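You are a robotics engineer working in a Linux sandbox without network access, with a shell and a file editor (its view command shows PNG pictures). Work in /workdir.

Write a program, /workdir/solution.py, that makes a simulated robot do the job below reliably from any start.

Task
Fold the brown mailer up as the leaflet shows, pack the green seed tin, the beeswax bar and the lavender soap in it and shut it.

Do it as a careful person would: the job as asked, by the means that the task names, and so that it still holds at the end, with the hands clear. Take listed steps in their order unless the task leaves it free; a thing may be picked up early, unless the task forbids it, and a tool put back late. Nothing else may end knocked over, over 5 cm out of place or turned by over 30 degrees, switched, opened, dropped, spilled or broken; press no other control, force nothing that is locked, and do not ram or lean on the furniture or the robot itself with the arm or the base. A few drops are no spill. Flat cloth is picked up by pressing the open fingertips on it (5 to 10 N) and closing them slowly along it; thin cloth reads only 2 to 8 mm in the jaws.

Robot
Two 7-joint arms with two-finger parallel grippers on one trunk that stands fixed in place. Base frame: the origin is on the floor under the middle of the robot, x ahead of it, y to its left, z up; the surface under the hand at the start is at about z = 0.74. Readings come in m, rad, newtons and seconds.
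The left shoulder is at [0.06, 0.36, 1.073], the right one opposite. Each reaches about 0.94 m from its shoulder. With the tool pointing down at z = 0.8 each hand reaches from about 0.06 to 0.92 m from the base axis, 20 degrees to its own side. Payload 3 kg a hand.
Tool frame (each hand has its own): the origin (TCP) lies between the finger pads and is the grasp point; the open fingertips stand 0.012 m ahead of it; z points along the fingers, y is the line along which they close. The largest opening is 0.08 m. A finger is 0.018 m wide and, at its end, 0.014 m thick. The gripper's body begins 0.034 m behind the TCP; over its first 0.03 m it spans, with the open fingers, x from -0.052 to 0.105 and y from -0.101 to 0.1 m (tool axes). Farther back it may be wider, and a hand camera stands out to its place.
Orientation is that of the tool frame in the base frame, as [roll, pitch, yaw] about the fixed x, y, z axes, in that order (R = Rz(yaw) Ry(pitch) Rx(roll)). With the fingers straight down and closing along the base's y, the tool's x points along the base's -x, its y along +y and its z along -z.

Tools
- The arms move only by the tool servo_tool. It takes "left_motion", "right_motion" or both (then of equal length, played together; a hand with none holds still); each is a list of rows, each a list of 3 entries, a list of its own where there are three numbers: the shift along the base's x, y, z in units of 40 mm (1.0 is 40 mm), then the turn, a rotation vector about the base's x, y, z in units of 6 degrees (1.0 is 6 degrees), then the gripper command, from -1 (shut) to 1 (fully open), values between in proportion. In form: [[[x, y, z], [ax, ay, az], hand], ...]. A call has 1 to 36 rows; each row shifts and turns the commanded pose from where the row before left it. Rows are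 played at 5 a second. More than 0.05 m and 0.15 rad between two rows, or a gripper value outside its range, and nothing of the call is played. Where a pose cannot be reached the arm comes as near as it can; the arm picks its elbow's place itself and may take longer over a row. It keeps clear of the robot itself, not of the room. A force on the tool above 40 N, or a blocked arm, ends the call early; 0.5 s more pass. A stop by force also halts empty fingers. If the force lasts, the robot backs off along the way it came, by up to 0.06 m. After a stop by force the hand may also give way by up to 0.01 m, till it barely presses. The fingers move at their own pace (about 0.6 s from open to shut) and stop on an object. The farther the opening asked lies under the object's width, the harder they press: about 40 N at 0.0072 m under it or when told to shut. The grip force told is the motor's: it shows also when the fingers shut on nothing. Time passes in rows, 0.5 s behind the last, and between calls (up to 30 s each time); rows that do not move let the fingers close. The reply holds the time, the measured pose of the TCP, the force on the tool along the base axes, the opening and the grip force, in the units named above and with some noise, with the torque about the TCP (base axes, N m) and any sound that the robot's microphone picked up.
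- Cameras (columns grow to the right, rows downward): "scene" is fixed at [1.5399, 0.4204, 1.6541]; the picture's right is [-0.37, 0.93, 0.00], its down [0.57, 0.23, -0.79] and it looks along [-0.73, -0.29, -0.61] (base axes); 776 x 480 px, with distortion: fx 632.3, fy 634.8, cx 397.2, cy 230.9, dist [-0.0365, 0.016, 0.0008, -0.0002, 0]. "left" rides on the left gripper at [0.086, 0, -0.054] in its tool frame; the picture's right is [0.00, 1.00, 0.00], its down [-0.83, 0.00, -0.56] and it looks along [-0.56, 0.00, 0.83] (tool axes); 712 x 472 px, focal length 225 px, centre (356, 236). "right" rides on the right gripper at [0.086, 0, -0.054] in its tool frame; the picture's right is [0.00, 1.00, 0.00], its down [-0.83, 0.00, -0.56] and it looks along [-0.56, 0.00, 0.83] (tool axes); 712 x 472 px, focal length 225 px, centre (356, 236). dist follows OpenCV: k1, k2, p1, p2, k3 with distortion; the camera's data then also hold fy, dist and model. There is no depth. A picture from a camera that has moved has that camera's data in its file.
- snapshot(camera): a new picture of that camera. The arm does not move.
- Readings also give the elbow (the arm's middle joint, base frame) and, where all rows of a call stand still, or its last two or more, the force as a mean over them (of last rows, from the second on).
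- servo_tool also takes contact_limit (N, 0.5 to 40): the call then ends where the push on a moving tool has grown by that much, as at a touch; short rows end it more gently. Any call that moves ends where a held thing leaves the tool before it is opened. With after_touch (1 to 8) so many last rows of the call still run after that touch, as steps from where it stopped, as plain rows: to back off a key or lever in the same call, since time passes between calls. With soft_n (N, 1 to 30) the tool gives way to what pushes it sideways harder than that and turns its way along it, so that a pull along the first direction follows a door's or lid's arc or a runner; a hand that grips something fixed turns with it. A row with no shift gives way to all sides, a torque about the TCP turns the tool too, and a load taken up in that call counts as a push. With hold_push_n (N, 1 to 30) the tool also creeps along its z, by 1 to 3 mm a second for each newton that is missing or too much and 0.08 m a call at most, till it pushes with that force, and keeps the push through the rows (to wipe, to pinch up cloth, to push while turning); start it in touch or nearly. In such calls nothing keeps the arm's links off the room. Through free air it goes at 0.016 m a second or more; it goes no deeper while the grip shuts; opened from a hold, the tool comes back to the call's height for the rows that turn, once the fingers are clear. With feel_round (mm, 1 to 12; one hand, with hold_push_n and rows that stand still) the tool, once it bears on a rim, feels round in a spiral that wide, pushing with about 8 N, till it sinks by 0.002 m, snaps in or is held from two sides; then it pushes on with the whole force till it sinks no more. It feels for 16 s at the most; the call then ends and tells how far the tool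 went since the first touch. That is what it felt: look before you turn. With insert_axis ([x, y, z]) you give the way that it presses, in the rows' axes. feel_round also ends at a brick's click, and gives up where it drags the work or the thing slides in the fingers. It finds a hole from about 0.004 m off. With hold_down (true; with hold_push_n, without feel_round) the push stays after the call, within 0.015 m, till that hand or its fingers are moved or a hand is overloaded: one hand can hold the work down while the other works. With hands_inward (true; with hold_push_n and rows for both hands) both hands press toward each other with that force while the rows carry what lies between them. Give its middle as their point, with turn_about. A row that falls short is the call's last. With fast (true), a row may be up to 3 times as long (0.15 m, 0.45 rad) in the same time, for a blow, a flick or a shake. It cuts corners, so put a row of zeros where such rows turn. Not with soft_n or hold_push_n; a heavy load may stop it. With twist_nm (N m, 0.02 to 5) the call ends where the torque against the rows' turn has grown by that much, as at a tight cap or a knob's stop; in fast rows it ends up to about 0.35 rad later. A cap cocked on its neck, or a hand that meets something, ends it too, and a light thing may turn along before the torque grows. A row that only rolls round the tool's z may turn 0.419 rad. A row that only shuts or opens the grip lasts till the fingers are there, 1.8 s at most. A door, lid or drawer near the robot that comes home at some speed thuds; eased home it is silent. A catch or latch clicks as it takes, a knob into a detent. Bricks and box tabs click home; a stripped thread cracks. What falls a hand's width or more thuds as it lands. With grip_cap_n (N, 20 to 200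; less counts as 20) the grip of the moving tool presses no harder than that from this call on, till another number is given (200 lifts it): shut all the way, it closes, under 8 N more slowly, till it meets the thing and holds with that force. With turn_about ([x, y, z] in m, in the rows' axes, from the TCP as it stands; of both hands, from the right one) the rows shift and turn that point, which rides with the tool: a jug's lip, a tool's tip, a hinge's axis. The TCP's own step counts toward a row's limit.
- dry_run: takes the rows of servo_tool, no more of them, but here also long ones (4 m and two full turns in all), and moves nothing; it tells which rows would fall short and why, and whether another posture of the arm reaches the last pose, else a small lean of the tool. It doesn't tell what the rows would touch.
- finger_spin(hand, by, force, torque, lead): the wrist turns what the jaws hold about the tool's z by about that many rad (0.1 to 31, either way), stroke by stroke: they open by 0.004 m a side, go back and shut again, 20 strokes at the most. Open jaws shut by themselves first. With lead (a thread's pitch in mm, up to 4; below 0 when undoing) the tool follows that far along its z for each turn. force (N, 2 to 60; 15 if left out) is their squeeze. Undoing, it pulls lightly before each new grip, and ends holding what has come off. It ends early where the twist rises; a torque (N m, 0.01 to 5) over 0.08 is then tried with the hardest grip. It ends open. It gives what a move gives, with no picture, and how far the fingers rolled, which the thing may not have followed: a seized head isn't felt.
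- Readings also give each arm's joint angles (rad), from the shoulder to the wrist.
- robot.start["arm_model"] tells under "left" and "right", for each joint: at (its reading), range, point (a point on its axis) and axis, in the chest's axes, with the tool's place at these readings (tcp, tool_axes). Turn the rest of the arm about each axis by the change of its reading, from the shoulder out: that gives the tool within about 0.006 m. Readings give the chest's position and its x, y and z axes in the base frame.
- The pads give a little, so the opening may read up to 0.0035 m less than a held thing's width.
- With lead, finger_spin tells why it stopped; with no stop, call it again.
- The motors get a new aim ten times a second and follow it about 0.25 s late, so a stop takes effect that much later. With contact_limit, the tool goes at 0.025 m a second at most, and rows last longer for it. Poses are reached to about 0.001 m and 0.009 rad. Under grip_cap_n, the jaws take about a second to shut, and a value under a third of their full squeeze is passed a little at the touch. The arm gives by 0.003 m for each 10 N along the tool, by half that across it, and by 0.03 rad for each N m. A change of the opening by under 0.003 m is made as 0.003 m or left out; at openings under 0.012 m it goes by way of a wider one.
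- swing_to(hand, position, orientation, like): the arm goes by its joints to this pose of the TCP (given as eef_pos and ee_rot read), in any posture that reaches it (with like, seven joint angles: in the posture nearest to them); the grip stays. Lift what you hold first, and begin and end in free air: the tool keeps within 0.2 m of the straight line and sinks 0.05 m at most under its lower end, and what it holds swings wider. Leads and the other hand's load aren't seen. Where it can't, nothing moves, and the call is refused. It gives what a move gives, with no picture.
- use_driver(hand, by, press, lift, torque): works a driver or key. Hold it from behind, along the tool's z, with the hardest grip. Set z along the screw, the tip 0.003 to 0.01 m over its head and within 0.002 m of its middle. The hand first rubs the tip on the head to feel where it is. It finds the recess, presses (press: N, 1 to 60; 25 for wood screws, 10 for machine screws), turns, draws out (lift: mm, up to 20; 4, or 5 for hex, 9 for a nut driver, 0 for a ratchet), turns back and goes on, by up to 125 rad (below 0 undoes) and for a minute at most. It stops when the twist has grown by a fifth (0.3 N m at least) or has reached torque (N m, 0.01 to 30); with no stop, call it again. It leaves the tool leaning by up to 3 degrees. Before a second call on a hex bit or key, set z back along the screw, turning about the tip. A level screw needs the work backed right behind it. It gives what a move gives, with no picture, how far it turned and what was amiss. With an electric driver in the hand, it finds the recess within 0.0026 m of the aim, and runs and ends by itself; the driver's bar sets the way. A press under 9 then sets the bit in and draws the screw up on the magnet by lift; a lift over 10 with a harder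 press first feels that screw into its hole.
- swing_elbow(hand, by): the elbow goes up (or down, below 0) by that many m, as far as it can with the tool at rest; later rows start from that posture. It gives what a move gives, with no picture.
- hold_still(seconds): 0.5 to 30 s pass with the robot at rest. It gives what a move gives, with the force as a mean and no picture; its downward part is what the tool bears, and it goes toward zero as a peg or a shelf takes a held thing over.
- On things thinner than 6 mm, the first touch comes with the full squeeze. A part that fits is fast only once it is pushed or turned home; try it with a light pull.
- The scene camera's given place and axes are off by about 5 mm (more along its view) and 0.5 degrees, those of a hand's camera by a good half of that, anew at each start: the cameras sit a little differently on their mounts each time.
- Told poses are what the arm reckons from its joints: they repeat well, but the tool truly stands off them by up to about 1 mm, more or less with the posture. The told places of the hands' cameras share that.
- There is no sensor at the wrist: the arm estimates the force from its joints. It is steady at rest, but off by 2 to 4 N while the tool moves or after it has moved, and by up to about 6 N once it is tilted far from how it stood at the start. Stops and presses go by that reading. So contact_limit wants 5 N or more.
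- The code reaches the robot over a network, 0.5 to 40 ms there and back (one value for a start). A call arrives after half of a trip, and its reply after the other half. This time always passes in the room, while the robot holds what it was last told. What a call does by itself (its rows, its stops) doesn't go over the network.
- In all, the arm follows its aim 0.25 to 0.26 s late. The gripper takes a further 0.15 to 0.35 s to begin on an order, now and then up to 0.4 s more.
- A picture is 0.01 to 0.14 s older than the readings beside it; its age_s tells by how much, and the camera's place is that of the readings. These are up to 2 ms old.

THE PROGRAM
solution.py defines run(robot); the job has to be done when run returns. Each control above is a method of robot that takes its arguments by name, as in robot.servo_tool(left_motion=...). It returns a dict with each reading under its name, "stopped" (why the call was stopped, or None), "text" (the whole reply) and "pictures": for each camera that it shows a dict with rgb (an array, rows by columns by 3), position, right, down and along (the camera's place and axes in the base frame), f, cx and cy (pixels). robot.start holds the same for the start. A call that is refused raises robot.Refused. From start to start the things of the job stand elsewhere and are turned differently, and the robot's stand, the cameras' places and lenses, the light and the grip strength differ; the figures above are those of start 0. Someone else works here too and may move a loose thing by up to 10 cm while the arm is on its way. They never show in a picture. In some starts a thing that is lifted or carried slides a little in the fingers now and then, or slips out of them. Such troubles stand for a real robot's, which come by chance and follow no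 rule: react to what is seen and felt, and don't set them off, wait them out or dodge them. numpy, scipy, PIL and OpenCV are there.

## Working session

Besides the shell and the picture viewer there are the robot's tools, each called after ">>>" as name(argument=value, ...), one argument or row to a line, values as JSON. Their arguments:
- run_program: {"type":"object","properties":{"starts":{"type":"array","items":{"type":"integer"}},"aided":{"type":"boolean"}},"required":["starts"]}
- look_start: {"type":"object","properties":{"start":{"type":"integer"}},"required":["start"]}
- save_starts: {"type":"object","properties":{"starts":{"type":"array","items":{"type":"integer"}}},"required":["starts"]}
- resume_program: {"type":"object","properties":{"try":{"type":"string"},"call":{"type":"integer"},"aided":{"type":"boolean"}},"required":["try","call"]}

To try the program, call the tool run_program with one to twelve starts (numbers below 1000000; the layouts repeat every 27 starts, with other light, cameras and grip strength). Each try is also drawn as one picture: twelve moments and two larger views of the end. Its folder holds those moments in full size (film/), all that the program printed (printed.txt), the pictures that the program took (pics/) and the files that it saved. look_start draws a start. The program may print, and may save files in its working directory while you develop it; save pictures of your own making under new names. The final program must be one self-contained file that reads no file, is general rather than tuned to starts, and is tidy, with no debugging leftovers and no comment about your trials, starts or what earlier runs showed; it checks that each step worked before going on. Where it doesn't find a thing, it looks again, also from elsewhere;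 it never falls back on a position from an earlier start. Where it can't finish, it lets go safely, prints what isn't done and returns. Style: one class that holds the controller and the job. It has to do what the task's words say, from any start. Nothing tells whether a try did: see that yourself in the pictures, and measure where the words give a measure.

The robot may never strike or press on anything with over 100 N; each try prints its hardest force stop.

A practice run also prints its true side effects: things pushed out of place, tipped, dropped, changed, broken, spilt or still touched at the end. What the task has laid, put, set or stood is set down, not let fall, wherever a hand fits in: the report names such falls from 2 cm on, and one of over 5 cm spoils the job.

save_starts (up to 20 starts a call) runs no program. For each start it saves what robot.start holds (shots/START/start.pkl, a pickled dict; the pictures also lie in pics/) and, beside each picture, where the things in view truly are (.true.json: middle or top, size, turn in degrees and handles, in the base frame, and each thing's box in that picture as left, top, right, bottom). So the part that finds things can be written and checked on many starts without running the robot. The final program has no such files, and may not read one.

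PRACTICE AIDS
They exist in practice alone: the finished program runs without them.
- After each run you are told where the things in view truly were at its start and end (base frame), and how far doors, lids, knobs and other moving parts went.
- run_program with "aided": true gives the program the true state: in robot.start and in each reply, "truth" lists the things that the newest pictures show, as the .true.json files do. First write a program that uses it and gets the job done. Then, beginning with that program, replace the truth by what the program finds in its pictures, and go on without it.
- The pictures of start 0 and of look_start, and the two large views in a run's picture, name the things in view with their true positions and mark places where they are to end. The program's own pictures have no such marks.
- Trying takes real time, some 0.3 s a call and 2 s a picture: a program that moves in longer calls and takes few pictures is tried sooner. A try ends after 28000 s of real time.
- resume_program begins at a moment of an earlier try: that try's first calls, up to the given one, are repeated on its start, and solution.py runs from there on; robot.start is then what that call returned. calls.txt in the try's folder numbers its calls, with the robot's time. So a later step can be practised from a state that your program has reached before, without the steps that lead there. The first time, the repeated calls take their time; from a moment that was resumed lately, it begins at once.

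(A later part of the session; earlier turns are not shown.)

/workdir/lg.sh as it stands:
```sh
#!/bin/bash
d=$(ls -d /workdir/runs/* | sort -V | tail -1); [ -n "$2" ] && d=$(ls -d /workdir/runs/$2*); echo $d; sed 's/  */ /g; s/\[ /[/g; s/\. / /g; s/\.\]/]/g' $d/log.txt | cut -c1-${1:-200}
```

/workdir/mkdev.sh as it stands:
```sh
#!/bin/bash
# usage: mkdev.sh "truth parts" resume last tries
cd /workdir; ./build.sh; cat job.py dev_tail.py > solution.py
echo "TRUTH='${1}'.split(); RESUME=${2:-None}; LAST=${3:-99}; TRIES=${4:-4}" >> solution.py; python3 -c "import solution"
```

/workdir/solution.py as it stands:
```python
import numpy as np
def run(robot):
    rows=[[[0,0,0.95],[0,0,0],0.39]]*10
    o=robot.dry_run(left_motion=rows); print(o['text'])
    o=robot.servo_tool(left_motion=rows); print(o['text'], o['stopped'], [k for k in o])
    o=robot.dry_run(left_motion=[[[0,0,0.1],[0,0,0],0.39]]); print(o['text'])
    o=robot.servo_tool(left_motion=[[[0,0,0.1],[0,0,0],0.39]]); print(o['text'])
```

```bash
cd /workdir && ls runs/071_start24/*look* | tail -2; ls runs/069_start14/*look* | tail -2; for r in 071_start24 069_start14; do n=$(ls runs/$r/*look* | tail -1 | sed 's/.*d0*\([0-9]*\)_look.*/\1/'); python3 t6.py $r $n "CR=('lid','tuck')"; done; ./lg.sh 200 071_start24 | tail -6
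```

```text
runs/071_start24/d0543_look.pkl
runs/071_start24/d0568_look.pkl
runs/069_start14/d0569_look.pkl
runs/069_start14/d0594_look.pkl
start24 568 shut:1622                t0  ERR  -0.9  -0.4  -0.1 tk=52                  |was  -1.7  -4.9   0.3         | 203 [199]
071_start24 n 1 bad 1 rms  good min/med 199.0 199.0 false max [-99.] 1s
 563 988s shut:1619 r [0.6 -36.9 119.9] e[0.6 0.1 -0.1] F[1.9 -2.1 -2.4] g0.0 
 564 990s travel:495<park:523<shut:1621 r [-58.1 -200.4 315.2] e F[3.1 -1.2 -0.3] g0.0 
 565 991s travel:495<park:523<shut:1621 l [-61.9 200 314.8] e F[1.4 -1.9 -1.3] g0.0 
 568 LOOK look:873<shut:1622 1s [305] moved [0.6 4.4 -0.4] lid=91 ERR [-1 -0.4 -0.1] tf=4
-- shutting the lid: fw=89 bw=90 lid=92 tf=88 rfe=89 rbe=89 row=90 rwt=89 riw=90 rlw=93 lfe=89 lbe=89 low=90 lwt=88 liw=91 llw=93 x=562 y=107 est [560.6 106.8 -0.9 91.5 92 90.9 92 90 90 89.9 90 90 93.
== ok shutting the lid tries 1 real 129sTraceback (most recent call last):
  File "/workdir/t6.py", line 11, in <module>
    j=at(run,n,'look'); d=j.dump; cr=d['creases']; true=d['true']
  File "/workdir/rp.py", line 19, in at
    for k in ('state', 'goods', 'locked', 'certainty', 'held', 'mounts', 'wood'): setattr(j, k, u[k])
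                                                                                                ~^^^
KeyError: 'locked'
```

```bash
cd /workdir && cp -r src bak/src_073 && (python3 mock.py 25 41 3 > /tmp/m1.txt 2>&1 & python3 mock.py 52 4 9 > /tmp/m2.txt 2>&1; wait; cat /tmp/m1.txt /tmp/m2.txt | cut -c1-200) && ./mkdev.sh "" None 99 4
```

```text
25 == calls 471 looks 64 robot 1069s cpu 16s
41 packing the lavender s [613.  37. -90.] c18 0s miss=-18[rise:444<put_in:1101<pack:1087]
41 == calls 417 looks 56 robot 982s cpu 14s
 3 == calls 439 looks 58 robot 1009s cpu 14s
52 == calls 472 looks 64 robot 1071s cpu 16s
 4 == calls 448 looks 63 robot 1026s cpu 15s
 9 == calls 445 looks 61 robot 1033s cpu 16s
```

>>> run_program(
  starts=[14,6,11,25,4,7,12,15],
  aided=true,
)

```text
start 14: the program ran to its end; ended at 130 s after 110 calls; force stops 0; side effects: none; picture: runs/073_start14/film.png
truly, at the start (base frame, m): brown mailer middle [0.621, -0.043, 0.742], turned 172.0 degrees; green seed tin middle [0.871, 0.072, 0.748], turned 52.0 degrees; brown mailer inside top [0.621, -0.047, 0.743], turned 172.0 degrees; beeswax bar middle [0.893, -0.077, 0.748], turned 81.0 degrees; lavender soap middle [0.347, -0.061, 0.749], turned -107.0 degrees; mailer leaflet middle [0.632, -0.403, 0.873], turned 174.0 degrees; brown mailer front wall middle [0.633, 0.037, 0.742], turned to 0.0 degrees (shut 90.0, open 0.0); brown mailer right front ear middle [0.522, 0.052, 0.742], turned to -0.0 degrees (shut 90.0, open 0.0); brown mailer tuck flap middle [0.587, -0.275, 0.742], turned to -0.0 degrees (shut 90.0, open 0.0); brown mailer right lid wing middle [0.496, -0.186, 0.742], turned to 0.0 degrees (shut 90.0, open 0.0); brown mailer left front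 ear middle [0.744, 0.019, 0.742], turned to -0.0 degrees (shut 90.0, open 0.0); brown mailer lid middle [0.598, -0.201, 0.742], turned to 0.0 degrees (shut 90.0, open 0.0); brown mailer right back ear middle [0.499, -0.105, 0.741], turned to 0.0 degrees (shut 90.0, open 0.0); brown mailer back wall middle [0.61, -0.123, 0.741], turned to 0.0 degrees (shut 90.0, open 0.0); brown mailer left lid wing middle [0.7, -0.216, 0.742], turned to 0.0 degrees (shut 90.0, open 0.0); brown mailer right outer wall middle [0.5, -0.025, 0.742], turned to -0.0 degrees (shut 90.0, open 0.0)
truly, at the end (base frame, m): brown mailer middle [0.621, -0.043, 0.742], turned 172.0 degrees; green seed tin middle [0.93, -0.002, 0.748], turned 54.0 degrees; brown mailer inside top [0.621, -0.047, 0.743], turned 172.0 degrees; beeswax bar middle [0.283, 0.015, 0.748], turned 94.0 degrees; lavender soap middle [0.291, -0.075, 0.749], turned -107.0 degrees; mailer leaflet middle [0.632, -0.403, 0.873], turned 174.0 degrees; brown mailer right lid wing middle [0.496, -0.186, 0.742], turned to -0.0 degrees (shut 90.0, open 0.0); brown mailer tuck flap middle [0.587, -0.275, 0.742], turned to -0.0 degrees (shut 90.0, open 0.0); brown mailer lid middle [0.598, -0.201, 0.742], turned to 0.0 degrees (shut 90.0, open 0.0); brown mailer right front ear middle [0.522, 0.052, 0.742], turned to -0.0 degrees (shut 90.0, open 0.0); brown mailer right back ear middle [0.499, -0.105, 0.742], turned to 0.0 degrees (shut 90.0, open 0.0); brown mailer back wall middle [0.61, -0.123, 0.742], turned to 0.0 degrees (shut 90.0, open 0.0); brown mailer front wall middle [0.633, 0.037, 0.742], turned to -0.0 degrees (shut 90.0, open 0.0); brown mailer left lid wing middle [0.7, -0.216, 0.742], turned to 0.0 degrees (shut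 90.0, open 0.0); brown mailer right outer wall middle [0.5, -0.025, 0.742], turned to -0.0 degrees (shut 90.0, open 0.0); brown mailer right wall top middle [0.468, -0.02, 0.742], turned to -0.0 degrees (shut 90.0, open 0.0)
truly, parts that move: brown mailer front wall turns from 90 (shut) to 0 (open) degrees: 0 at the start, 0 to 0 on the way, -0 at the end; brown mailer right front ear turns from 90 (shut) to 0 (open) degrees: -0 at the start, -0 to -0 on the way, -0 at the end; brown mailer tuck flap turns from 90 (shut) to 0 (open) degrees: -0 at the start, -0 to -0 on the way, -0 at the end; brown mailer right lid wing turns from 90 (shut) to 0 (open) degrees: 0 at the start, 0 to 0 on the way, -0 at the end; brown mailer left front ear turns from 90 (shut) to 0 (open) degrees: -0 at the start, -0 to -0 on the way, 0 at the end; brown mailer lid turns from 90 (shut) to 0 (open) degrees: 0 at the start, 0 to 0 on the way, 0 at the end; brown mailer right back ear turns from 90 (shut) to 0 (open) degrees: 0 at the start, 0 to 0 on the way, 0 at the end; brown mailer back wall turns from 90 (shut) to 0 (open) degrees: 0 at the start, 0 to 0 on the way, 0 at the end
making room: no free way for the left hand
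making room: no free way for the left hand
making room: no free way for the left hand
making room: no free way for the left hand
Not done: making room, laying the blank out, raising the front wall, creasing the back wall, standing both walls up, folding the ears in, folding the ears in, locking a side wall, locking a side wall, folding a wing, folding a wing, folding the tuck flap, packing the lavender soap, packing the green seed tin, packing the beeswax bar, shutting the lid

start 6: the program ran to its end; ended at 1290 s after 741 calls; force stops 0; side effects: none; picture: runs/073_start6/film.png
truly, at the start (base frame, m): brown mailer middle [0.602, 0.033, 0.741], turned -178.0 degrees; green seed tin middle [0.805, -0.104, 0.748], turned -56.0 degrees; brown mailer inside top [0.602, 0.029, 0.743], turned -178.0 degrees; beeswax bar middle [0.908, 0.118, 0.748], turned -7.0 degrees; lavender soap middle [0.316, 0.066, 0.749], turned -48.0 degrees; brown mailer right lid wing middle [0.505, -0.13, 0.741], turned to 0.0 degrees (shut 90.0, open 0.0); brown mailer right front ear middle [0.487, 0.108, 0.741], turned to -0.0 degrees (shut 90.0, open 0.0); mailer leaflet middle [0.665, -0.342, 0.873], turned -178.0 degrees; brown mailer tuck flap middle [0.611, -0.201, 0.741], turned to -0.0 degrees (shut 90.0, open 0.0); brown mailer lid middle [0.608, -0.126, 0.741], turned to -0.0 degrees (shut 90.0, open 0.0); brown mailer front wall middle [0.599, 0.113, 0.741], turned to 0.0 degrees (shut 90.0, open 0.0); brown mailer right back ear middle [0.493, -0.05, 0.741], turned to 0.0 degrees (shut 90.0, open 0.0); brown mailer right outer wall middle [0.48, 0.029, 0.741], turned to -0.0 degrees (shut 90.0, open 0.0); brown mailer right wall top middle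 [0.448, 0.028, 0.741], turned to -0.0 degrees (shut 90.0, open 0.0); brown mailer right inner wall middle [0.416, 0.027, 0.741], turned to -0.0 degrees (shut 90.0, open 0.0); brown mailer back wall middle [0.605, -0.048, 0.741], turned to -0.0 degrees (shut 90.0, open 0.0)
truly, at the end (base frame, m): brown mailer middle [0.561, 0.053, 0.741], turned 0.0 degrees; brown mailer left wall top middle [0.47, 0.052, 0.799], turned to 91.9 degrees (shut 90.0, open 0.0); brown mailer tuck flap middle [0.561, 0.004, 0.775], turned to 90.9 degrees (shut 90.0, open 0.0); brown mailer back wall middle [0.56, 0.104, 0.771], turned to 90.6 degrees (shut 90.0, open 0.0); brown mailer lid middle [0.561, 0.054, 0.8], turned to 88.6 degrees (shut 90.0, open 0.0); brown mailer front wall middle [0.561, 0.001, 0.77], turned to 89.5 degrees (shut 90.0, open 0.0); mailer leaflet middle [0.665, -0.342, 0.873], turned -178.0 degrees; brown mailer left inner wall middle [0.474, 0.052, 0.771], turned to 87.4 degrees (shut 90.0, open 0.0); brown mailer left outer wall middle [0.467, 0.052, 0.771], turned to 89.5 degrees (shut 90.0, open 0.0); brown mailer right wall top middle [0.651, 0.054, 0.8], turned to 88.0 degrees (shut 90.0, open 0.0); brown mailer right lid wing middle [0.641, 0.054, 0.779], turned to 94.3 degrees (shut 90.0, open 0.0); brown mailer right inner wall middle [0.647, 0.054, 0.772], turned to 91.3 degrees (shut 90.0, open 0.0); brown mailer right outer wall middle [0.654, 0.054, 0.771], turned to 89.5 degrees (shut 90.0, open 0.0)
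truly, parts that move: brown mailer right lid wing turns from 90 (shut) to 0 (open) degrees: 0 at the start, -0.5 to 158.3 on the way, 94.3 at the end; brown mailer right front ear turns from 90 (shut) to 0 (open) degrees: -0 at the start, -19.8 to 163.4 on the way, 89.4 at the end; brown mailer tuck flap turns from 90 (shut) to 0 (open) degrees: -0 at the start, -0.2 to 141.7 on the way, 90.9 at the end; brown mailer lid turns from 90 (shut) to 0 (open) degrees: -0 at the start, -47.2 to 91.4 on the way, 88.6 at the end; brown mailer front wall turns from 90 (shut) to 0 (open) degrees: 0 at the start, -0.1 to 145.1 on the way, 89.5 at the end; brown mailer right back ear turns from 90 (shut) to 0 (open) degrees: 0 at the start, -38.8 to 164.7 on the way, 89.5 at the end; brown mailer right outer wall turns from 90 (shut) to 0 (open) degrees: -0 at the start, -0 to 90.6 on the way, 89.5 at the end; brown mailer right wall top turns from 90 (shut) to 0 (open) degrees: -0 at the start, -0 to 98.9 on the way, 88 at the end
creasing the back wall: the card clings to the right hand
creasing the back wall: the card clings to the right hand
creasing the back wall: the card clings to the right hand
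creasing the back wall: the card clings to the right hand
creasing the back wall: the mailer is not to be made out
folding the tuck flap: no free way for the left hand
The mailer is folded, packed and shut.

start 11: the program ran to its end; ended at 1208 s after 718 calls; force stops 2, the hardest at 40 N; side effects: none; picture: runs/073_start11/film.png
truly, at the start (base frame, m): brown mailer middle [0.576, 0.144, 0.741], turned 179.0 degrees; green seed tin middle [0.823, -0.004, 0.748], turned -89.0 degrees; brown mailer inside top [0.576, 0.14, 0.743], turned 179.0 degrees; beeswax bar middle [0.896, 0.141, 0.748], turned 151.0 degrees; lavender soap middle [0.303, 0.074, 0.749], turned 75.0 degrees; mailer leaflet middle [0.539, -0.228, 0.873], turned 173.0 degrees; brown mailer tuck flap middle [0.572, -0.09, 0.741], turned to -0.0 degrees (shut 90.0, open 0.0); brown mailer left lid wing middle [0.676, -0.017, 0.741], turned to 0.0 degrees (shut 90.0, open 0.0); brown mailer lid middle [0.573, -0.015, 0.741], turned to -0.0 degrees (shut 90.0, open 0.0); brown mailer left back ear middle [0.687, 0.063, 0.741], turned to 0.0 degrees (shut 90.0, open 0.0); brown mailer right lid wing middle [0.47, -0.014, 0.741], turned to 0.0 degrees (shut 90.0, open 0.0); brown mailer back wall middle [0.575, 0.063, 0.741], turned to -0.0 degrees (shut 90.0, open 0.0); brown mailer right front ear middle [0.465, 0.225, 0.741], turned to -0.0 degrees (shut 90.0, open 0.0); brown mailer front wall middle [0.577, 0.224, 0.741], turned to 0.0 degrees (shut 90.0, open 0.0); brown mailer right back ear middle [0.462, 0.067, 0.741], turned to 0.0 degrees (shut 90.0, open 0.0); brown mailer left outer wall middle [0.698, 0.142, 0.741], turned to -0.0 degrees (shut 90.0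, open 0.0)
truly, at the end (base frame, m): brown mailer middle [0.549, 0.128, 0.741], turned 0.0 degrees; mailer leaflet middle [0.539, -0.228, 0.873], turned 173.0 degrees; brown mailer left wall top middle [0.459, 0.129, 0.8], turned to 88.9 degrees (shut 90.0, open 0.0); brown mailer back wall middle [0.549, 0.179, 0.771], turned to 90.5 degrees (shut 90.0, open 0.0); brown mailer front wall middle [0.549, 0.076, 0.77], turned to 89.2 degrees (shut 90.0, open 0.0); brown mailer lid middle [0.549, 0.129, 0.798], turned to 91.5 degrees (shut 90.0, open 0.0); brown mailer tuck flap middle [0.549, 0.08, 0.77], turned to 88.0 degrees (shut 90.0, open 0.0); brown mailer left inner wall middle [0.463, 0.129, 0.771], turned to 90.4 degrees (shut 90.0, open 0.0); brown mailer left outer wall middle [0.456, 0.129, 0.771], turned to 89.5 degrees (shut 90.0, open 0.0); brown mailer right wall top middle [0.639, 0.128, 0.8], turned to 89.9 degrees (shut 90.0, open 0.0); brown mailer right lid wing middle [0.63, 0.129, 0.777], turned to 93.7 degrees (shut 90.0, open 0.0); brown mailer right inner wall middle [0.635, 0.128, 0.771], turned to 89.4 degrees (shut 90.0, open 0.0); brown mailer right outer wall middle [0.643, 0.128, 0.771], turned to 89.5 degrees (shut 90.0, open 0.0)
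truly, parts that move: brown mailer tuck flap turns from 90 (shut) to 0 (open) degrees: -0 at the start, -4.1 to 117 on the way, 88 at the end; brown mailer left lid wing turns from 90 (shut) to 0 (open) degrees: 0 at the start, 0 to 159.2 on the way, 94.6 at the end; brown mailer lid turns from 90 (shut) to 0 (open) degrees: -0 at the start, -46.2 to 91.5 on the way, 91.5 at the end; brown mailer left back ear turns from 90 (shut) to 0 (open) degrees: 0 at the start, -42.6 to 161.4 on the way, 89.4 at the end; brown mailer right lid wing turns from 90 (shut) to 0 (open) degrees: 0 at the start, -0.9 to 158.3 on the way, 93.7 at the end; brown mailer back wall turns from 90 (shut) to 0 (open) degrees: -0 at the start, -0 to 151.7 on the way, 90.5 at the end; brown mailer right front ear turns from 90 (shut) to 0 (open) degrees: -0 at the start, -19.7 to 163.1 on the way, 89.4 at the end; brown mailer front wall turns from 90 (shut) to 0 (open) degrees: 0 at the start, 0 to 145.1 on the way, 89.2 at the end
laying the blank out: stopped in row 23 (left hand): the force on the tool passed its limit at 40 N (the readings are from after the stop); the commanded pose is now the measured one
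The mailer is folded, packed and shut.

start 25: the program ran to its end; ended at 476 s after 332 calls; force stops 0; side effects: none; picture: runs/073_start25/film.png
truly, at the start (base frame, m): brown mailer middle [0.589, 0.232, 0.741], turned 22.0 degrees; green seed tin middle [0.917, 0.14, 0.748], turned -47.0 degrees; brown mailer inside top [0.588, 0.236, 0.743], turned 22.0 degrees; beeswax bar middle [0.875, 0.278, 0.748], turned -87.0 degrees; lavender soap middle [0.344, 0.261, 0.749], turned -139.0 degrees; mailer leaflet middle [0.602, -0.114, 0.873], turned -177.0 degrees; brown mailer left lid wing middle [0.434, 0.342, 0.741], turned to 0.0 degrees (shut 90.0, open 0.0); brown mailer front wall middle [0.619, 0.158, 0.741], turned to 0.0 degrees (shut 90.0, open 0.0); brown mailer left front ear middle [0.514, 0.117, 0.741], turned to -0.0 degrees (shut 90.0, open 0.0); brown mailer left back ear middle [0.456, 0.264, 0.741], turned to 0.0 degrees (shut 90.0, open 0.0); brown mailer lid middle [0.53, 0.38, 0.741], turned to -0.0 degrees (shut 90.0, open 0.0); brown mailer tuck flap middle [0.502, 0.45, 0.741], turned to -0.0 degrees (shut 90.0, open 0.0); brown mailer right front ear middle [0.723, 0.2, 0.741], turned to -0.0 degrees (shut 90.0, open 0.0); brown mailer back wall middle [0.559, 0.307, 0.741], turned to -0.0 degrees (shut 90.0, open 0.0); brown mailer left outer wall middle [0.475, 0.187, 0.741], turned to -0.0 degrees (shut 90.0, open 0.0); brown mailer left wall top middle [0.445, 0.175, 0.741], turned to -0.0 degrees (shut 90.0, open 0.0)
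truly, at the end (base frame, m): brown mailer middle [0.426, 0.218, 0.741], turned -15.0 degrees; green seed tin middle [0.252, 0.087, 0.748], turned 58.0 degrees; brown mailer inside top [0.427, 0.222, 0.743], turned -15.0 degrees; beeswax bar middle [0.297, -0.045, 0.748], turned -147.0 degrees; lavender soap middle [0.345, 0.084, 0.749], turned -139.0 degrees; brown mailer tuck flap middle [0.473, 0.391, 0.873], turned to -0.6 degrees (shut 90.0, open 0.0); brown mailer lid middle [0.459, 0.34, 0.819], turned to -0.0 degrees (shut 90.0, open 0.0); brown mailer left lid wing middle [0.36, 0.367, 0.819], turned to 0.3 degrees (shut 90.0, open 0.0); brown mailer right lid wing middle [0.559, 0.313, 0.819], turned to 0.1 degrees (shut 90.0, open 0.0); mailer leaflet middle [0.602, -0.114, 0.873], turned -177.0 degrees; brown mailer back wall middle [0.445, 0.287, 0.762], turned to 45.8 degrees (shut 90.0, open 0.0); brown mailer right front ear middle [0.515, 0.117, 0.757], turned to 0.0 degrees (shut 90.0, open 0.0); brown mailer left back ear middle [0.336, 0.315, 0.761], turned to 0.6 degrees (shut 90.0, open 0.0); brown mailer front wall middle [0.406, 0.145, 0.758], turned to 34.2 degrees (shut 90.0, open 0.0); brown mailer right back ear middle [0.553, 0.257, 0.761], turned to 0.2 degrees (shut 90.0, open 0.0); brown mailer left front ear middle [0.298, 0.176, 0.757], turned to 0.0 degrees (shut 90.0, open 0.0)
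truly, parts that move: brown mailer left lid wing turns from 90 (shut) to 0 (open) degrees: 0 at the start, 0 to 0.4 on the way, 0.3 at the end; brown mailer front wall turns from 90 (shut) to 0 (open) degrees: 0 at the start, 0 to 131.9 on the way, 34.2 at the end; brown mailer left front ear turns from 90 (shut) to 0 (open) degrees: -0 at the start, -0 to -0 on the way, 0 at the end; brown mailer left back ear turns from 90 (shut) to 0 (open) degrees: 0 at the start, 0 to 0.6 on the way, 0.6 at the end; brown mailer lid turns from 90 (shut) to 0 (open) degrees: -0 at the start, -0 to 1 on the way, -0 at the end; brown mailer tuck flap turns from 90 (shut) to 0 (open) degrees: -0 at the start, -0.6 to -0 on the way, -0.6 at the end; brown mailer right front ear turns from 90 (shut) to 0 (open) degrees: -0 at the start, -0 to -0 on the way, 0 at the end; brown mailer back wall turns from 90 (shut) to 0 (open) degrees: -0 at the start, -0 to 93.9 on the way, 45.8 at the end
making room: stopped in row 1 (left hand): the held thing left the tool; the commanded pose is now the measured one
making room: the green seed tin slipped out of the jaws
standing both walls up: the jaws missed the card
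standing both walls up: the jaws missed the card
standing both walls up: the jaws missed the card
standing both walls up: the jaws missed the card
Not done: standing both walls up, folding the ears in, folding the ears in, locking a side wall, locking a side wall, folding a wing, folding a wing, folding the tuck flap, packing the lavender soap, packing the green seed tin, packing the beeswax bar, shutting the lid

start 4: the program ran to its end; ended at 371 s after 252 calls; force stops 0; side effects: none; picture: runs/073_start4/film.png
truly, at the start (base frame, m): brown mailer middle [0.632, 0.202, 0.741], turned -95.0 degrees; green seed tin middle [0.825, 0.456, 0.748], turned -132.0 degrees; brown mailer inside top [0.636, 0.201, 0.743], turned -95.0 degrees; beeswax bar middle [0.713, 0.502, 0.748], turned 57.0 degrees; lavender soap middle [0.784, -0.059, 0.749], turned -104.0 degrees; brown mailer right inner wall middle [0.617, 0.016, 0.741], turned to -0.0 degrees (shut 90.0, open 0.0); brown mailer right front ear middle [0.544, 0.096, 0.741], turned to -0.0 degrees (shut 90.0, open 0.0); brown mailer right wall top middle [0.619, 0.047, 0.741], turned to -0.0 degrees (shut 90.0, open 0.0); brown mailer right outer wall middle [0.622, 0.079, 0.741], turned to -0.0 degrees (shut 90.0, open 0.0); brown mailer left front ear middle [0.562, 0.32, 0.741], turned to -0.0 degrees (shut 90.0, open 0.0); brass wing nut middle [0.628, 0.585, 0.764], turned -90.0 degrees; brown mailer left inner wall middle [0.647, 0.387, 0.741], turned to -0.0 degrees (shut 90.0, open 0.0); oak stave middle [0.612, 0.667, 0.8], turned -180.0 degrees; brown mailer left wall top middle [0.644, 0.356, 0.741], turned to -0.0 degrees (shut 90.0, open 0.0); brown mailer left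 outer wall middle [0.642, 0.324, 0.741], turned to -0.0 degrees (shut 90.0, open 0.0); brass wing nut middle [0.68, 0.585, 0.764], turned -90.0 degrees
truly, at the end (base frame, m): brown mailer middle [0.635, 0.007, 0.742], turned -1.0 degrees; green seed tin middle [0.825, 0.456, 0.748], turned -132.0 degrees; brown mailer inside top [0.635, 0.011, 0.743], turned -1.0 degrees; beeswax bar middle [0.772, 0.39, 0.748], turned 58.0 degrees; lavender soap middle [0.616, -0.167, 0.749], turned -104.0 degrees; brown mailer tuck flap middle [0.636, 0.183, 0.875], turned to 0.0 degrees (shut 90.0, open 0.0); brown mailer left lid wing middle [0.533, 0.133, 0.821], turned to 0.4 degrees (shut 90.0, open 0.0); brown mailer lid middle [0.636, 0.132, 0.82], turned to 0.4 degrees (shut 90.0, open 0.0); brown mailer left back ear middle [0.523, 0.078, 0.762], turned to 0.7 degrees (shut 90.0, open 0.0); brown mailer left front ear middle [0.521, -0.067, 0.757], turned to 0.0 degrees (shut 90.0, open 0.0); brown mailer right lid wing middle [0.739, 0.131, 0.821], turned to 0.1 degrees (shut 90.0, open 0.0); brown mailer back wall middle [0.635, 0.078, 0.763], turned to 46.7 degrees (shut 90.0, open 0.0); brown mailer front wall middle [0.634, -0.069, 0.758], turned to 34.0 degrees (shut 90.0, open 0.0); brown mailer left outer wall middle [0.512, 0.008, 0.741], turned to -0.2 degrees (shut 90.0, open 0.0); brown mailer left wall top middle [0.48, 0.008, 0.741], turned to -0.6 degrees (shut 90.0, open 0.0); brown mailer left inner wall middle [0.448, 0.009, 0.741], turned to -0.3 degrees (shut 90.0, open 0.0)
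truly, parts that move: brown mailer right inner wall turns from 90 (shut) to 0 (open) degrees: -0 at the start, -0 to -0 on the way, -0 at the end; brown mailer right front ear turns from 90 (shut) to 0 (open) degrees: -0 at the start, -0 to -0 on the way, 0 at the end; brown mailer right wall top turns from 90 (shut) to 0 (open) degrees: -0 at the start, -0 to -0 on the way, -0 at the end; brown mailer right outer wall turns from 90 (shut) to 0 (open) degrees: -0 at the start, -0 to 0.1 on the way, 0 at the end; brown mailer left front ear turns from 90 (shut) to 0 (open) degrees: -0 at the start, -0 to -0 on the way, 0 at the end; brown mailer left inner wall turns from 90 (shut) to 0 (open) degrees: -0 at the start, -0.3 to 0.1 on the way, -0.3 at the end; brown mailer left wall top turns from 90 (shut) to 0 (open) degrees: -0 at the start, -0.7 to -0 on the way, -0.6 at the end; brown mailer left outer wall turns from 90 (shut) to 0 (open) degrees: -0 at the start, -0.2 to 0.1 on the way, -0.2 at the end
standing both walls up: the jaws missed the card
standing both walls up: the jaws missed the card
standing both walls up: the jaws missed the card
standing both walls up: the jaws missed the card
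Not done: standing both walls up, folding the ears in, folding the ears in, locking a side wall, locking a side wall, folding a wing, folding a wing, folding the tuck flap, packing the lavender soap, packing the green seed tin, packing the beeswax bar, shutting the lid

start 7: the program ran to its end; ended at 424 s after 256 calls; force stops 0; side effects: none; picture: runs/073_start7/film.png
truly, at the start (base frame, m): brown mailer middle [0.551, 0.177, 0.741], turned -148.0 degrees; green seed tin middle [0.932, 0.212, 0.748], turned -115.0 degrees; brown mailer inside top [0.553, 0.174, 0.743], turned -148.0 degrees; beeswax bar middle [0.81, -0.023, 0.748], turned -38.0 degrees; lavender soap middle [0.354, 0.256, 0.749], turned -130.0 degrees; mailer leaflet middle [0.539, -0.217, 0.873], turned 179.0 degrees; brown mailer right lid wing middle [0.55, -0.013, 0.741], turned to 0.0 degrees (shut 90.0, open 0.0); brown mailer right back ear middle [0.499, 0.05, 0.741], turned to 0.0 degrees (shut 90.0, open 0.0); brown mailer tuck flap middle [0.677, -0.021, 0.741], turned to -0.0 degrees (shut 90.0, open 0.0); brown mailer lid middle [0.637, 0.043, 0.741], turned to -0.0 degrees (shut 90.0, open 0.0); brown mailer left front ear middle [0.604, 0.304, 0.741], turned to -0.0 degrees (shut 90.0, open 0.0); brown mailer front wall middle [0.508, 0.245, 0.741], turned to 0.0 degrees (shut 90.0, open 0.0); brown mailer back wall middle [0.595, 0.109, 0.741], turned to -0.0 degrees (shut 90.0, open 0.0); brown mailer right inner wall middle [0.394, 0.077, 0.741], turned to -0.0 degrees (shut 90.0, open 0.0); brown mailer right wall top middle [0.421, 0.094, 0.741], turned to -0.0 degrees (shut 90.0, open 0.0); brown mailer right outer wall middle [0.448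, 0.112, 0.741], turned to -0.0 degrees (shut 90.0, open 0.0)
truly, at the end (base frame, m): brown mailer middle [0.558, 0.174, 0.741], turned -1.0 degrees; green seed tin middle [0.244, 0.003, 0.748], turned -75.0 degrees; brown mailer inside top [0.558, 0.178, 0.743], turned -1.0 degrees; beeswax bar middle [0.305, 0.067, 0.748], turned -8.0 degrees; lavender soap middle [0.36, -0.006, 0.749], turned -131.0 degrees; mailer leaflet middle [0.539, -0.217, 0.873], turned 179.0 degrees; brown mailer left lid wing middle [0.459, 0.336, 0.741], turned to 0.0 degrees (shut 90.0, open 0.0); brown mailer tuck flap middle [0.564, 0.408, 0.741], turned to 0.1 degrees (shut 90.0, open 0.0); brown mailer lid middle [0.562, 0.333, 0.741], turned to -0.5 degrees (shut 90.0, open 0.0); brown mailer left back ear middle [0.448, 0.255, 0.742], turned to 0.0 degrees (shut 90.0, open 0.0); brown mailer back wall middle [0.56, 0.254, 0.742], turned to 0.1 degrees (shut 90.0, open 0.0); brown mailer front wall middle [0.557, 0.093, 0.742], turned to 0.0 degrees (shut 90.0, open 0.0); brown mailer left front ear middle [0.444, 0.097, 0.742], turned to 0.0 degrees (shut 90.0, open 0.0); brown mailer right lid wing middle [0.665, 0.331, 0.741], turned to 0.1 degrees (shut 90.0, open 0.0); brown mailer left outer wall middle [0.436, 0.176, 0.742], turned to 0.0 degrees (shut 90.0, open 0.0); brown mailer right front ear middle [0.669, 0.092, 0.742], turned to 0.0 degrees (shut 90.0, open 0.0)
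truly, parts that move: brown mailer right lid wing turns from 90 (shut) to 0 (open) degrees: 0 at the start, 0 to 0.1 on the way, 0.1 at the end; brown mailer right back ear turns from 90 (shut) to 0 (open) degrees: 0 at the start, 0 to 0 on the way, 0 at the end; brown mailer tuck flap turns from 90 (shut) to 0 (open) degrees: -0 at the start, -0 to 0.1 on the way, 0.1 at the end; brown mailer lid turns from 90 (shut) to 0 (open) degrees: -0 at the start, -0.5 to -0 on the way, -0.5 at the end; brown mailer left front ear turns from 90 (shut) to 0 (open) degrees: -0 at the start, -0 to -0 on the way, 0 at the end; brown mailer front wall turns from 90 (shut) to 0 (open) degrees: 0 at the start, 0 to 0 on the way, 0 at the end; brown mailer back wall turns from 90 (shut) to 0 (open) degrees: -0 at the start, -0 to 0.2 on the way, 0.1 at the end; brown mailer right inner wall turns from 90 (shut) to 0 (open) degrees: -0 at the start, -0 to -0 on the way, -0 at the end
making room: the beeswax bar slipped out of the jaws
Not done: raising the front wall, creasing the back wall, standing both walls up, folding the ears in, folding the ears in, locking a side wall, locking a side wall, folding a wing, folding a wing, folding the tuck flap, packing the lavender soap, packing the green seed tin, packing the beeswax bar, shutting the lid

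start 12: the program ran to its end; ended at 386 s after 349 calls; force stops 0; side effects: none; picture: runs/073_start12/film.png
truly, at the start (base frame, m): brown mailer middle [0.65, 0.282, 0.741], turned -72.0 degrees; green seed tin middle [0.644, 0.582, 0.748], turned 119.0 degrees; brown mailer inside top [0.654, 0.283, 0.743], turned -72.0 degrees; beeswax bar middle [0.755, 0.548, 0.748], turned 91.0 degrees; lavender soap middle [0.618, -0.024, 0.749], turned 4.0 degrees; brown mailer left front ear middle [0.54, 0.364, 0.741], turned to -0.0 degrees (shut 90.0, open 0.0); brown mailer left inner wall middle [0.592, 0.459, 0.741], turned to -0.0 degrees (shut 90.0, open 0.0); brown mailer left wall top middle [0.602, 0.429, 0.741], turned to -0.0 degrees (shut 90.0, open 0.0); brown mailer left outer wall middle [0.612, 0.398, 0.741], turned to -0.0 degrees (shut 90.0, open 0.0); brown mailer right front ear middle [0.61, 0.15, 0.741], turned to -0.0 degrees (shut 90.0, open 0.0); brown mailer front wall middle [0.574, 0.257, 0.741], turned to 0.0 degrees (shut 90.0, open 0.0); brown mailer right wall top middle [0.698, 0.135, 0.741], turned to -0.0 degrees (shut 90.0, open 0.0); brown mailer right inner wall middle [0.708, 0.105, 0.741], turned to -0.0 degrees (shut 90.0, open 0.0); brown mailer right outer wall middle [0.688, 0.165, 0.741], turned to -0.0 degrees (shut 90.0, open 0.0); brown mailer left back ear middle [0.69, 0.413, 0.741], turned to 0.0 degrees (shut 90.0, open 0.0); brown mailer right back ear middle [0.76, 0.199, 0.741], turned to 0.0 degrees (shut 90.0, open 0.0)
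truly, at the end (base frame, m): brown mailer middle [0.65, 0.282, 0.741], turned -72.0 degrees; green seed tin middle [0.644, 0.582, 0.748], turned 119.0 degrees; brown mailer inside top [0.654, 0.283, 0.743], turned -72.0 degrees; beeswax bar middle [0.755, 0.548, 0.748], turned 91.0 degrees; lavender soap middle [0.563, -0.126, 0.749], turned -13.0 degrees; brown mailer right inner wall middle [0.708, 0.105, 0.741], turned to -0.0 degrees (shut 90.0, open 0.0); brown mailer right front ear middle [0.61, 0.15, 0.741], turned to -0.0 degrees (shut 90.0, open 0.0); brown mailer right wall top middle [0.698, 0.135, 0.741], turned to -0.0 degrees (shut 90.0, open 0.0); brown mailer right outer wall middle [0.688, 0.165, 0.741], turned to -0.0 degrees (shut 90.0, open 0.0); brown mailer left inner wall middle [0.592, 0.459, 0.741], turned to -0.0 degrees (shut 90.0, open 0.0); brown mailer left wall top middle [0.602, 0.429, 0.741], turned to -0.0 degrees (shut 90.0, open 0.0); brown mailer left front ear middle [0.54, 0.364, 0.741], turned to -0.0 degrees (shut 90.0, open 0.0); brown mailer left outer wall middle [0.612, 0.398, 0.741], turned to -0.0 degrees (shut 90.0, open 0.0); brown mailer left back ear middle [0.69, 0.413, 0.741], turned to 0.0 degrees (shut 90.0, open 0.0); brass wing nut middle [0.628, 0.685, 0.764], turned -90.0 degrees; brown mailer right back ear middle [0.76, 0.199, 0.741], turned to 0.0 degrees (shut 90.0, open 0.0)
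truly, parts that move: brown mailer left front ear turns from 90 (shut) to 0 (open) degrees: -0 at the start, -0 to -0 on the way, -0 at the end; brown mailer left inner wall turns from 90 (shut) to 0 (open) degrees: -0 at the start, -0 to -0 on the way, -0 at the end; brown mailer left wall top turns from 90 (shut) to 0 (open) degrees: -0 at the start, -0 to -0 on the way, -0 at the end; brown mailer left outer wall turns from 90 (shut) to 0 (open) degrees: -0 at the start, -0 to -0 on the way, -0 at the end; brown mailer right front ear turns from 90 (shut) to 0 (open) degrees: -0 at the start, -0 to -0 on the way, -0 at the end; brown mailer front wall turns from 90 (shut) to 0 (open) degrees: 0 at the start, 0 to 0 on the way, 0 at the end; brown mailer right wall top turns from 90 (shut) to 0 (open) degrees: -0 at the start, -0 to -0 on the way, -0 at the end; brown mailer right inner wall turns from 90 (shut) to 0 (open) degrees: -0 at the start, -0 to -0 on the way, -0 at the end
Not done: making room, laying the blank out, raising the front wall, creasing the back wall, standing both walls up, folding the ears in, folding the ears in, locking a side wall, locking a side wall, folding a wing, folding a wing, folding the tuck flap, packing the lavender soap, packing the green seed tin, packing the beeswax bar, shutting the lid

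start 15: the program ran to its end; ended at 409 s after 270 calls; force stops 1, the hardest at 40 N; side effects: none; picture: runs/073_start15/film.png
truly, at the start (base frame, m): brown mailer middle [0.627, 0.125, 0.741], turned 64.0 degrees; green seed tin middle [0.925, 0.202, 0.748], turned 8.0 degrees; brown mailer inside top [0.623, 0.127, 0.743], turned 64.0 degrees; beeswax bar middle [0.826, 0.262, 0.748], turned -11.0 degrees; lavender soap middle [0.313, 0.192, 0.749], turned -170.0 degrees; mailer leaflet middle [0.7, -0.194, 0.873], turned -171.0 degrees; brown mailer tuck flap middle [0.415, 0.226, 0.741], turned to -0.0 degrees (shut 90.0, open 0.0); brown mailer right lid wing middle [0.527, 0.287, 0.741], turned to 0.0 degrees (shut 90.0, open 0.0); brown mailer lid middle [0.483, 0.194, 0.741], turned to -0.0 degrees (shut 90.0, open 0.0); brown mailer right back ear middle [0.604, 0.261, 0.741], turned to 0.0 degrees (shut 90.0, open 0.0); brown mailer left inner wall middle [0.546, -0.043, 0.741], turned to -0.0 degrees (shut 90.0, open 0.0); brown mailer left front ear middle [0.65, -0.01, 0.741], turned to -0.0 degrees (shut 90.0, open 0.0); brown mailer back wall middle [0.554, 0.16, 0.741], turned to -0.0 degrees (shut 90.0, open 0.0); brown mailer left wall top middle [0.56, -0.015, 0.741], turned to -0.0 degrees (shut 90.0, open 0.0); brown mailer left lid wing middle [0.438, 0.101, 0.741], turned to 0.0 degrees (shut 90.0, open 0.0); brown mailer left outer wall middle [0.574, 0.015, 0.741], turned to -0.0 degrees (shut 90.0, open 0.0)
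truly, at the end (base frame, m): brown mailer middle [0.582, 0.077, 0.741], turned 6.0 degrees; green seed tin middle [0.405, -0.262, 0.748], turned -21.0 degrees; brown mailer inside top [0.582, 0.081, 0.743], turned 6.0 degrees; beeswax bar middle [0.305, 0.054, 0.748], turned -11.0 degrees; lavender soap middle [0.373, -0.042, 0.749], turned -170.0 degrees; brown mailer tuck flap middle [0.565, 0.252, 0.876], turned to -0.2 degrees (shut 90.0, open 0.0); brown mailer lid middle [0.57, 0.202, 0.82], turned to 0.4 degrees (shut 90.0, open 0.0); brown mailer left lid wing middle [0.467, 0.191, 0.821], turned to 0.3 degrees (shut 90.0, open 0.0); brown mailer right lid wing middle [0.672, 0.212, 0.821], turned to 0.1 degrees (shut 90.0, open 0.0); mailer leaflet middle [0.703, -0.208, 0.873], turned -167.0 degrees; brown mailer left front ear middle [0.478, -0.008, 0.757], turned to -0.1 degrees (shut 90.0, open 0.0); brown mailer back wall middle [0.575, 0.148, 0.763], turned to 46.8 degrees (shut 90.0, open 0.0); brown mailer front wall middle [0.59, 0.002, 0.758], turned to 34.4 degrees (shut 90.0, open 0.0); brown mailer left back ear middle [0.463, 0.136, 0.762], turned to 0.5 degrees (shut 90.0, open 0.0); brown mailer right back ear middle [0.687, 0.158, 0.762], turned to 0.2 degrees (shut 90.0, open 0.0); brown mailer left outer wall middle [0.46, 0.065, 0.742], turned to 0.1 degrees (shut 90.0, open 0.0)
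truly, parts that move: brown mailer tuck flap turns from 90 (shut) to 0 (open) degrees: -0 at the start, -0.2 to -0 on the way, -0.2 at the end; brown mailer right lid wing turns from 90 (shut) to 0 (open) degrees: 0 at the start, 0 to 0.1 on the way, 0.1 at the end; brown mailer lid turns from 90 (shut) to 0 (open) degrees: -0 at the start, -0 to 1 on the way, 0.4 at the end; brown mailer right back ear turns from 90 (shut) to 0 (open) degrees: 0 at the start, 0 to 0.2 on the way, 0.2 at the end; brown mailer left inner wall turns from 90 (shut) to 0 (open) degrees: -0 at the start, -0 to -0 on the way, -0 at the end; brown mailer left front ear turns from 90 (shut) to 0 (open) degrees: -0 at the start, -0.1 to -0 on the way, -0.1 at the end; brown mailer back wall turns from 90 (shut) to 0 (open) degrees: -0 at the start, -0 to 93.9 on the way, 46.8 at the end; brown mailer left wall top turns from 90 (shut) to 0 (open) degrees: -0 at the start, -0 to -0 on the way, -0 at the end
standing both walls up: the jaws missed the card
standing both walls up: the jaws missed the card
standing both walls up: the jaws missed the card
standing both walls up: the jaws missed the card
Not done: standing both walls up, folding the ears in, folding the ears in, locking a side wall, locking a side wall, folding a wing, folding a wing, folding the tuck flap, packing the lavender soap, packing the green seed tin, packing the beeswax bar, shutting the lid
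```

```bash
cd /workdir; ./lg.sh 190 073_start14 | sed -n '50,135p'
```

```text
 49 66s travel:520<park:547<recover:1731 l [129.5 -183.3 314.5] e F[-0.7 -1.1 -0.6] g0.0 
 52 LOOK look:903<recover:1732<recover:1854 1s [282, -75] moved [0.1 0.1 0.1] ERR [0.9 -0 0.2] 
 53 69s travel:520<park:547<pick:998 l [156.3 -375 314.6] e F[-0.6 -0.1 1.3] g0.0 
 54 72s travel:520<pick:999<clear_table:1039 r [-268.4 -5.4 79.6] e F[-0.9 -0.8 -1 ] g55.5 
 55 74s travel:528<pick:999<clear_table:1039 r [-268.3 -5.6 79.7] e[-0.3 -0.3 0.3] F[-0.6 -1 -0.4] g80.0 
 56 GOOD beeswax bar [892.7 -79.4 0 ] 82 moved 3.3 ERR [-0.3 -2.4 0 ] 1 t0
 57 75s pick:1002<clear_table:1039 r [-267.3 -2.8 32.8] e[-0.1 -0.6 -0.6] F[-0.7 -2.6 0.5] g80.0 
 58 GOOD beeswax bar [892.5 -79.3 0 ] 81 moved 0.4 ERR [-0.5 -2.3 0 ] 0 t0
 59 77s pick:1003<clear_table:1039 r [-266.9 -3 10 ] e[0 -0.6 0.5] F[-0.6 -2.7 -0.6] g80.0 
 60 GOOD beeswax bar [892.4 -78.9 0 ] 81 moved 0.5 ERR [-0.6 -1.9 0 ] 0 t0
 61 78s grip:447<pick:1005<clear_table:1039 r [-266.9 -3 9.9] e[0 -0.7 0.4] F[-0.6 -2.7 -0.6] g65.4 
 62 79s pick:1006<clear_table:1039 r [-266.6 -2.5 21 ] e[0.4 -0.1 -0.4] F[-0.1 -2.2 0.2] g65.4 
 63 83s clear_table:1046 r [-91.7 80.6 21.6] e[0.7 -0.9 -0.8] F[-1.1 -1.4 -1.2] g65.4 
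 64 84s set_down:1026<clear_table:1047 r [-92.7 81.6 13 ] e[-0.2 0.1 6 ] F[-1.8 -0.7 -0.1] g65.4 STOP stopped in row 4 (right hand): the force on the tool changed by as much as was asked; th
 65 85s grip:447<set_down:1027<clear_table:1047 r [-92.7 81.6 12.9] e[0 0 -0.1] F[-1.4 -0.8 -0.6] g80.0 
 66 86s rise:444<set_down:1028<clear_table:1047 r [-92.2 81.8 72.1] e[0.5 0.2 -0.9] F[0.6 0.2 -1.6] g80.0 
 67 GOOD beeswax bar [714.8 -137 3 ] 92 moved 12.3 ERR [-0.2 -2 0 ] -1 t0
 68 88s travel:519<pick:999<clear_table:1039 r [-92.5 81.4 133.5] e[0.1 -0.2 0.5] F[1 -2 -0.8] g80.0 
 69 90s travel:520<pick:999<clear_table:1039 r [-104.9 79.8 79.4] e F[-1.4 2.3 0.4] g80.0 
 70 91s travel:528<pick:999<clear_table:1039 r [-104.9 81.1 79.7] e[-0.1 0.8 0.3] F[-1.4 1.1 0.1] g56.0 
 71 GOOD beeswax bar [715.6 -135.9 3 ] 95 moved 3.1 ERR [0.6 -0.9 0 ] 2 t0
 72 93s pick:1002<clear_table:1039 r [-105.6 78.9 33.8] e[-0.2 -0.2 0.4] F[1.3 0.7 0.1] g56.0 
 73 GOOD beeswax bar [716 -135.4 3 ] 94 moved 1.4 ERR [1 -0.4 0 ] 1 t0
 74 94s pick:1003<clear_table:1039 r [-105.8 79.2 9.2] e[-0 0.7 -0.2] F[1 0.5 1.3] g56.0 
 75 GOOD beeswax bar [715.8 -135.9 3 ] 94 moved 0.8 ERR [0.8 -0.9 0 ] 1 t0
 76 96s grip:447<pick:1005<clear_table:1039 r [-105.9 79.3 9.4] e[-0.1 0.8 0 ] F[0.9 0.4 1.3] g33.4 
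 77 97s pick:1006<clear_table:1039 r [-106 79 21.4] e[-0.3 0.4 0 ] F[1.2 -0.1 -2 ] g33.4 
 78 103s clear_table:1046 r [342.5 -9 16.4] e[-0.4 0.2 0 ] F[1.2 1.6 0.2] g33.4 
 79 104s set_down:1026<clear_table:1047 r [343.2 -9.9 6.4] e[0.3 -0.8 2.4] F[-1.4 0.7 0.9] g33.4 STOP stopped in row 4 (right hand): the force on the tool changed by as much as was asked; th
 80 106s grip:447<set_down:1027<clear_table:1047 r [343.2 -9.8 6.4] e[-0 0.1 0 ] F[-1.2 0.9 1.1] g49.4 
 81 107s rise:444<set_down:1028<clear_table:1047 r [342.8 -9.2 66.4] e[-0.4 0.7 0 ] F[0.9 -0.5 1.8] g49.4 
 82 GOOD beeswax bar [284.3 15.4 0 ] 95 moved 1.9 ERR [1.3 0.4 0 ] 1 t0
 83 110s travel:520<park:547<pick:998 r [58.5 319 315.4] e F[0.7 -1.2 0 ] g49.4 
84 REFUSED swing_to it found no way there; nothing moved travel:520<pick:999<clear_table:1039
 85 112s travel:520<travel:533<pick:999 r [139.2 461.1 399.8] e F[1 -1.9 -0.6] g49.4 
86 REFUSED swing_to it found no way there; nothing moved travel:520<travel:534<pick:999
TROUBLE RuntimeError('no free way for the left hand') travel:532<travel:534<pick:999<clear_table:1039
-- making room: x=621 y=-43 yaw=172 est [622.3 -42.8 172 -0.2 0.5 -0.8 0.3 -0.5 0.8 0.5 -0.2 -0.2 0.2 0.4 0.9 0.6 -0.1 -0.1 0.6]
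 87 113s recover:1719<recover:1854 l [155.2 -374.1 314.7] e[-0.4 0.1 0 ] F[-0.1 -2.4 0.3] g0.0 | r [139.3 461.1 399.8] e[0 0 -0] F[1.2 -1.9 -0.3] g49.4 
 88 114s travel:520<park:547<recover:1731 r [72.9 212 314.8] e F[2.2 -1 0.7] g49.4 
 89 116s travel:520<park:547<recover:1731 l [128.9 -183.5 314.4] e F[-0.1 -1.1 -0.4] g0.0 
 92 LOOK look:903<recover:1732<recover:1854 1s [284, -76] moved [-0.1 0.1 -0 ] ERR [0.8 0 0.2] 
 93 119s travel:520<park:547<pick:998 r [58.7 318.8 315.2] e F[-0.5 -0.6 1.3] g49.4 
94 REFUSED swing_to it found no way there; nothing moved travel:520<pick:999<clear_table:1039
 95 120s travel:520<travel:533<pick:999 r [139.3 461.5 399.8] e F[0.3 -2.5 0.1] g49.4 
96 REFUSED swing_to it found no way there; nothing moved travel:520<travel:534<pick:999
TROUBLE RuntimeError('no free way for the left hand') travel:532<travel:534<pick:999<clear_table:1039
-- making room: x=621 y=-43 yaw=172 est [622.2 -42.8 172 0.3 0.7 -1.2 1 -0.7 1 0.9 -0.5 -0.6 0.4 0.1 0.9 1 -0.5 -0.6 0.7]
 97 121s recover:1719<recover:1854 l [129.2 -183.6 315.5] e[-0.3 -0.4 0.9] F[0.1 0.2 -0.5] g0.0 | r [139.1 461.4 399.8] e[-0.2 -0.1 -0 ] F[-0.5 -1.5 0.1] g49.4 
 98 123s travel:520<park:547<recover:1731 r [73 211.9 315.3] e F[2.1 1.7 -1 ] g49.4 
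 101 LOOK look:903<recover:1732<recover:1854 1s [286, -77] moved [0 0.2 -0 ] ERR [0.8 0.2 0.1] 
 102 126s travel:520<park:547<pick:998 r [57.8 318.8 314.9] e F[1.2 -1.8 -2.2] g49.4 
103 REFUSED swing_to it found no way there; nothing moved travel:520<pick:999<clear_table:1039
 104 127s travel:520<travel:533<pick:999 r [138.5 461.9 400.1] e F[-0.3 -0.3 1.1] g49.4 
105 REFUSED swing_to it found no way there; nothing moved travel:520<travel:534<pick:999
TROUBLE RuntimeError('no free way for the left hand') travel:532<travel:534<pick:999<clear_table:1039
-- making room: x=621 y=-43 yaw=172 est [622.2 -42.6 172 -0.2 0.3 -0.8 1.2 -1.1 1.1 0.5 -0.3 -0.4 0.4 0.4 0.9 0.6 -0.2 -0.3 1.1]
 106 128s recover:1719<recover:1854 l [129.9 -183.1 315.4] e[-0.3 -0.2 0.2] F[-0.8 -0.7 0.7] g0.0 | r [138.5 461.8 400.1] e[0 -0.1 -0 ] F[0.3 -0.3 1.2] g49.4 
 107 130s travel:520<park:547<recover:1731 r [72.3 212 315 ] e F[1.6 1.7 -0.5] g49.4 
 110 LOOK look:903<recover:1732<recover:1854 1s [285, -76] moved [0.1 0.2 -0 ] ERR [0.9 0.4 0.1] 
== FAILED making room tries 4 real 128s
```

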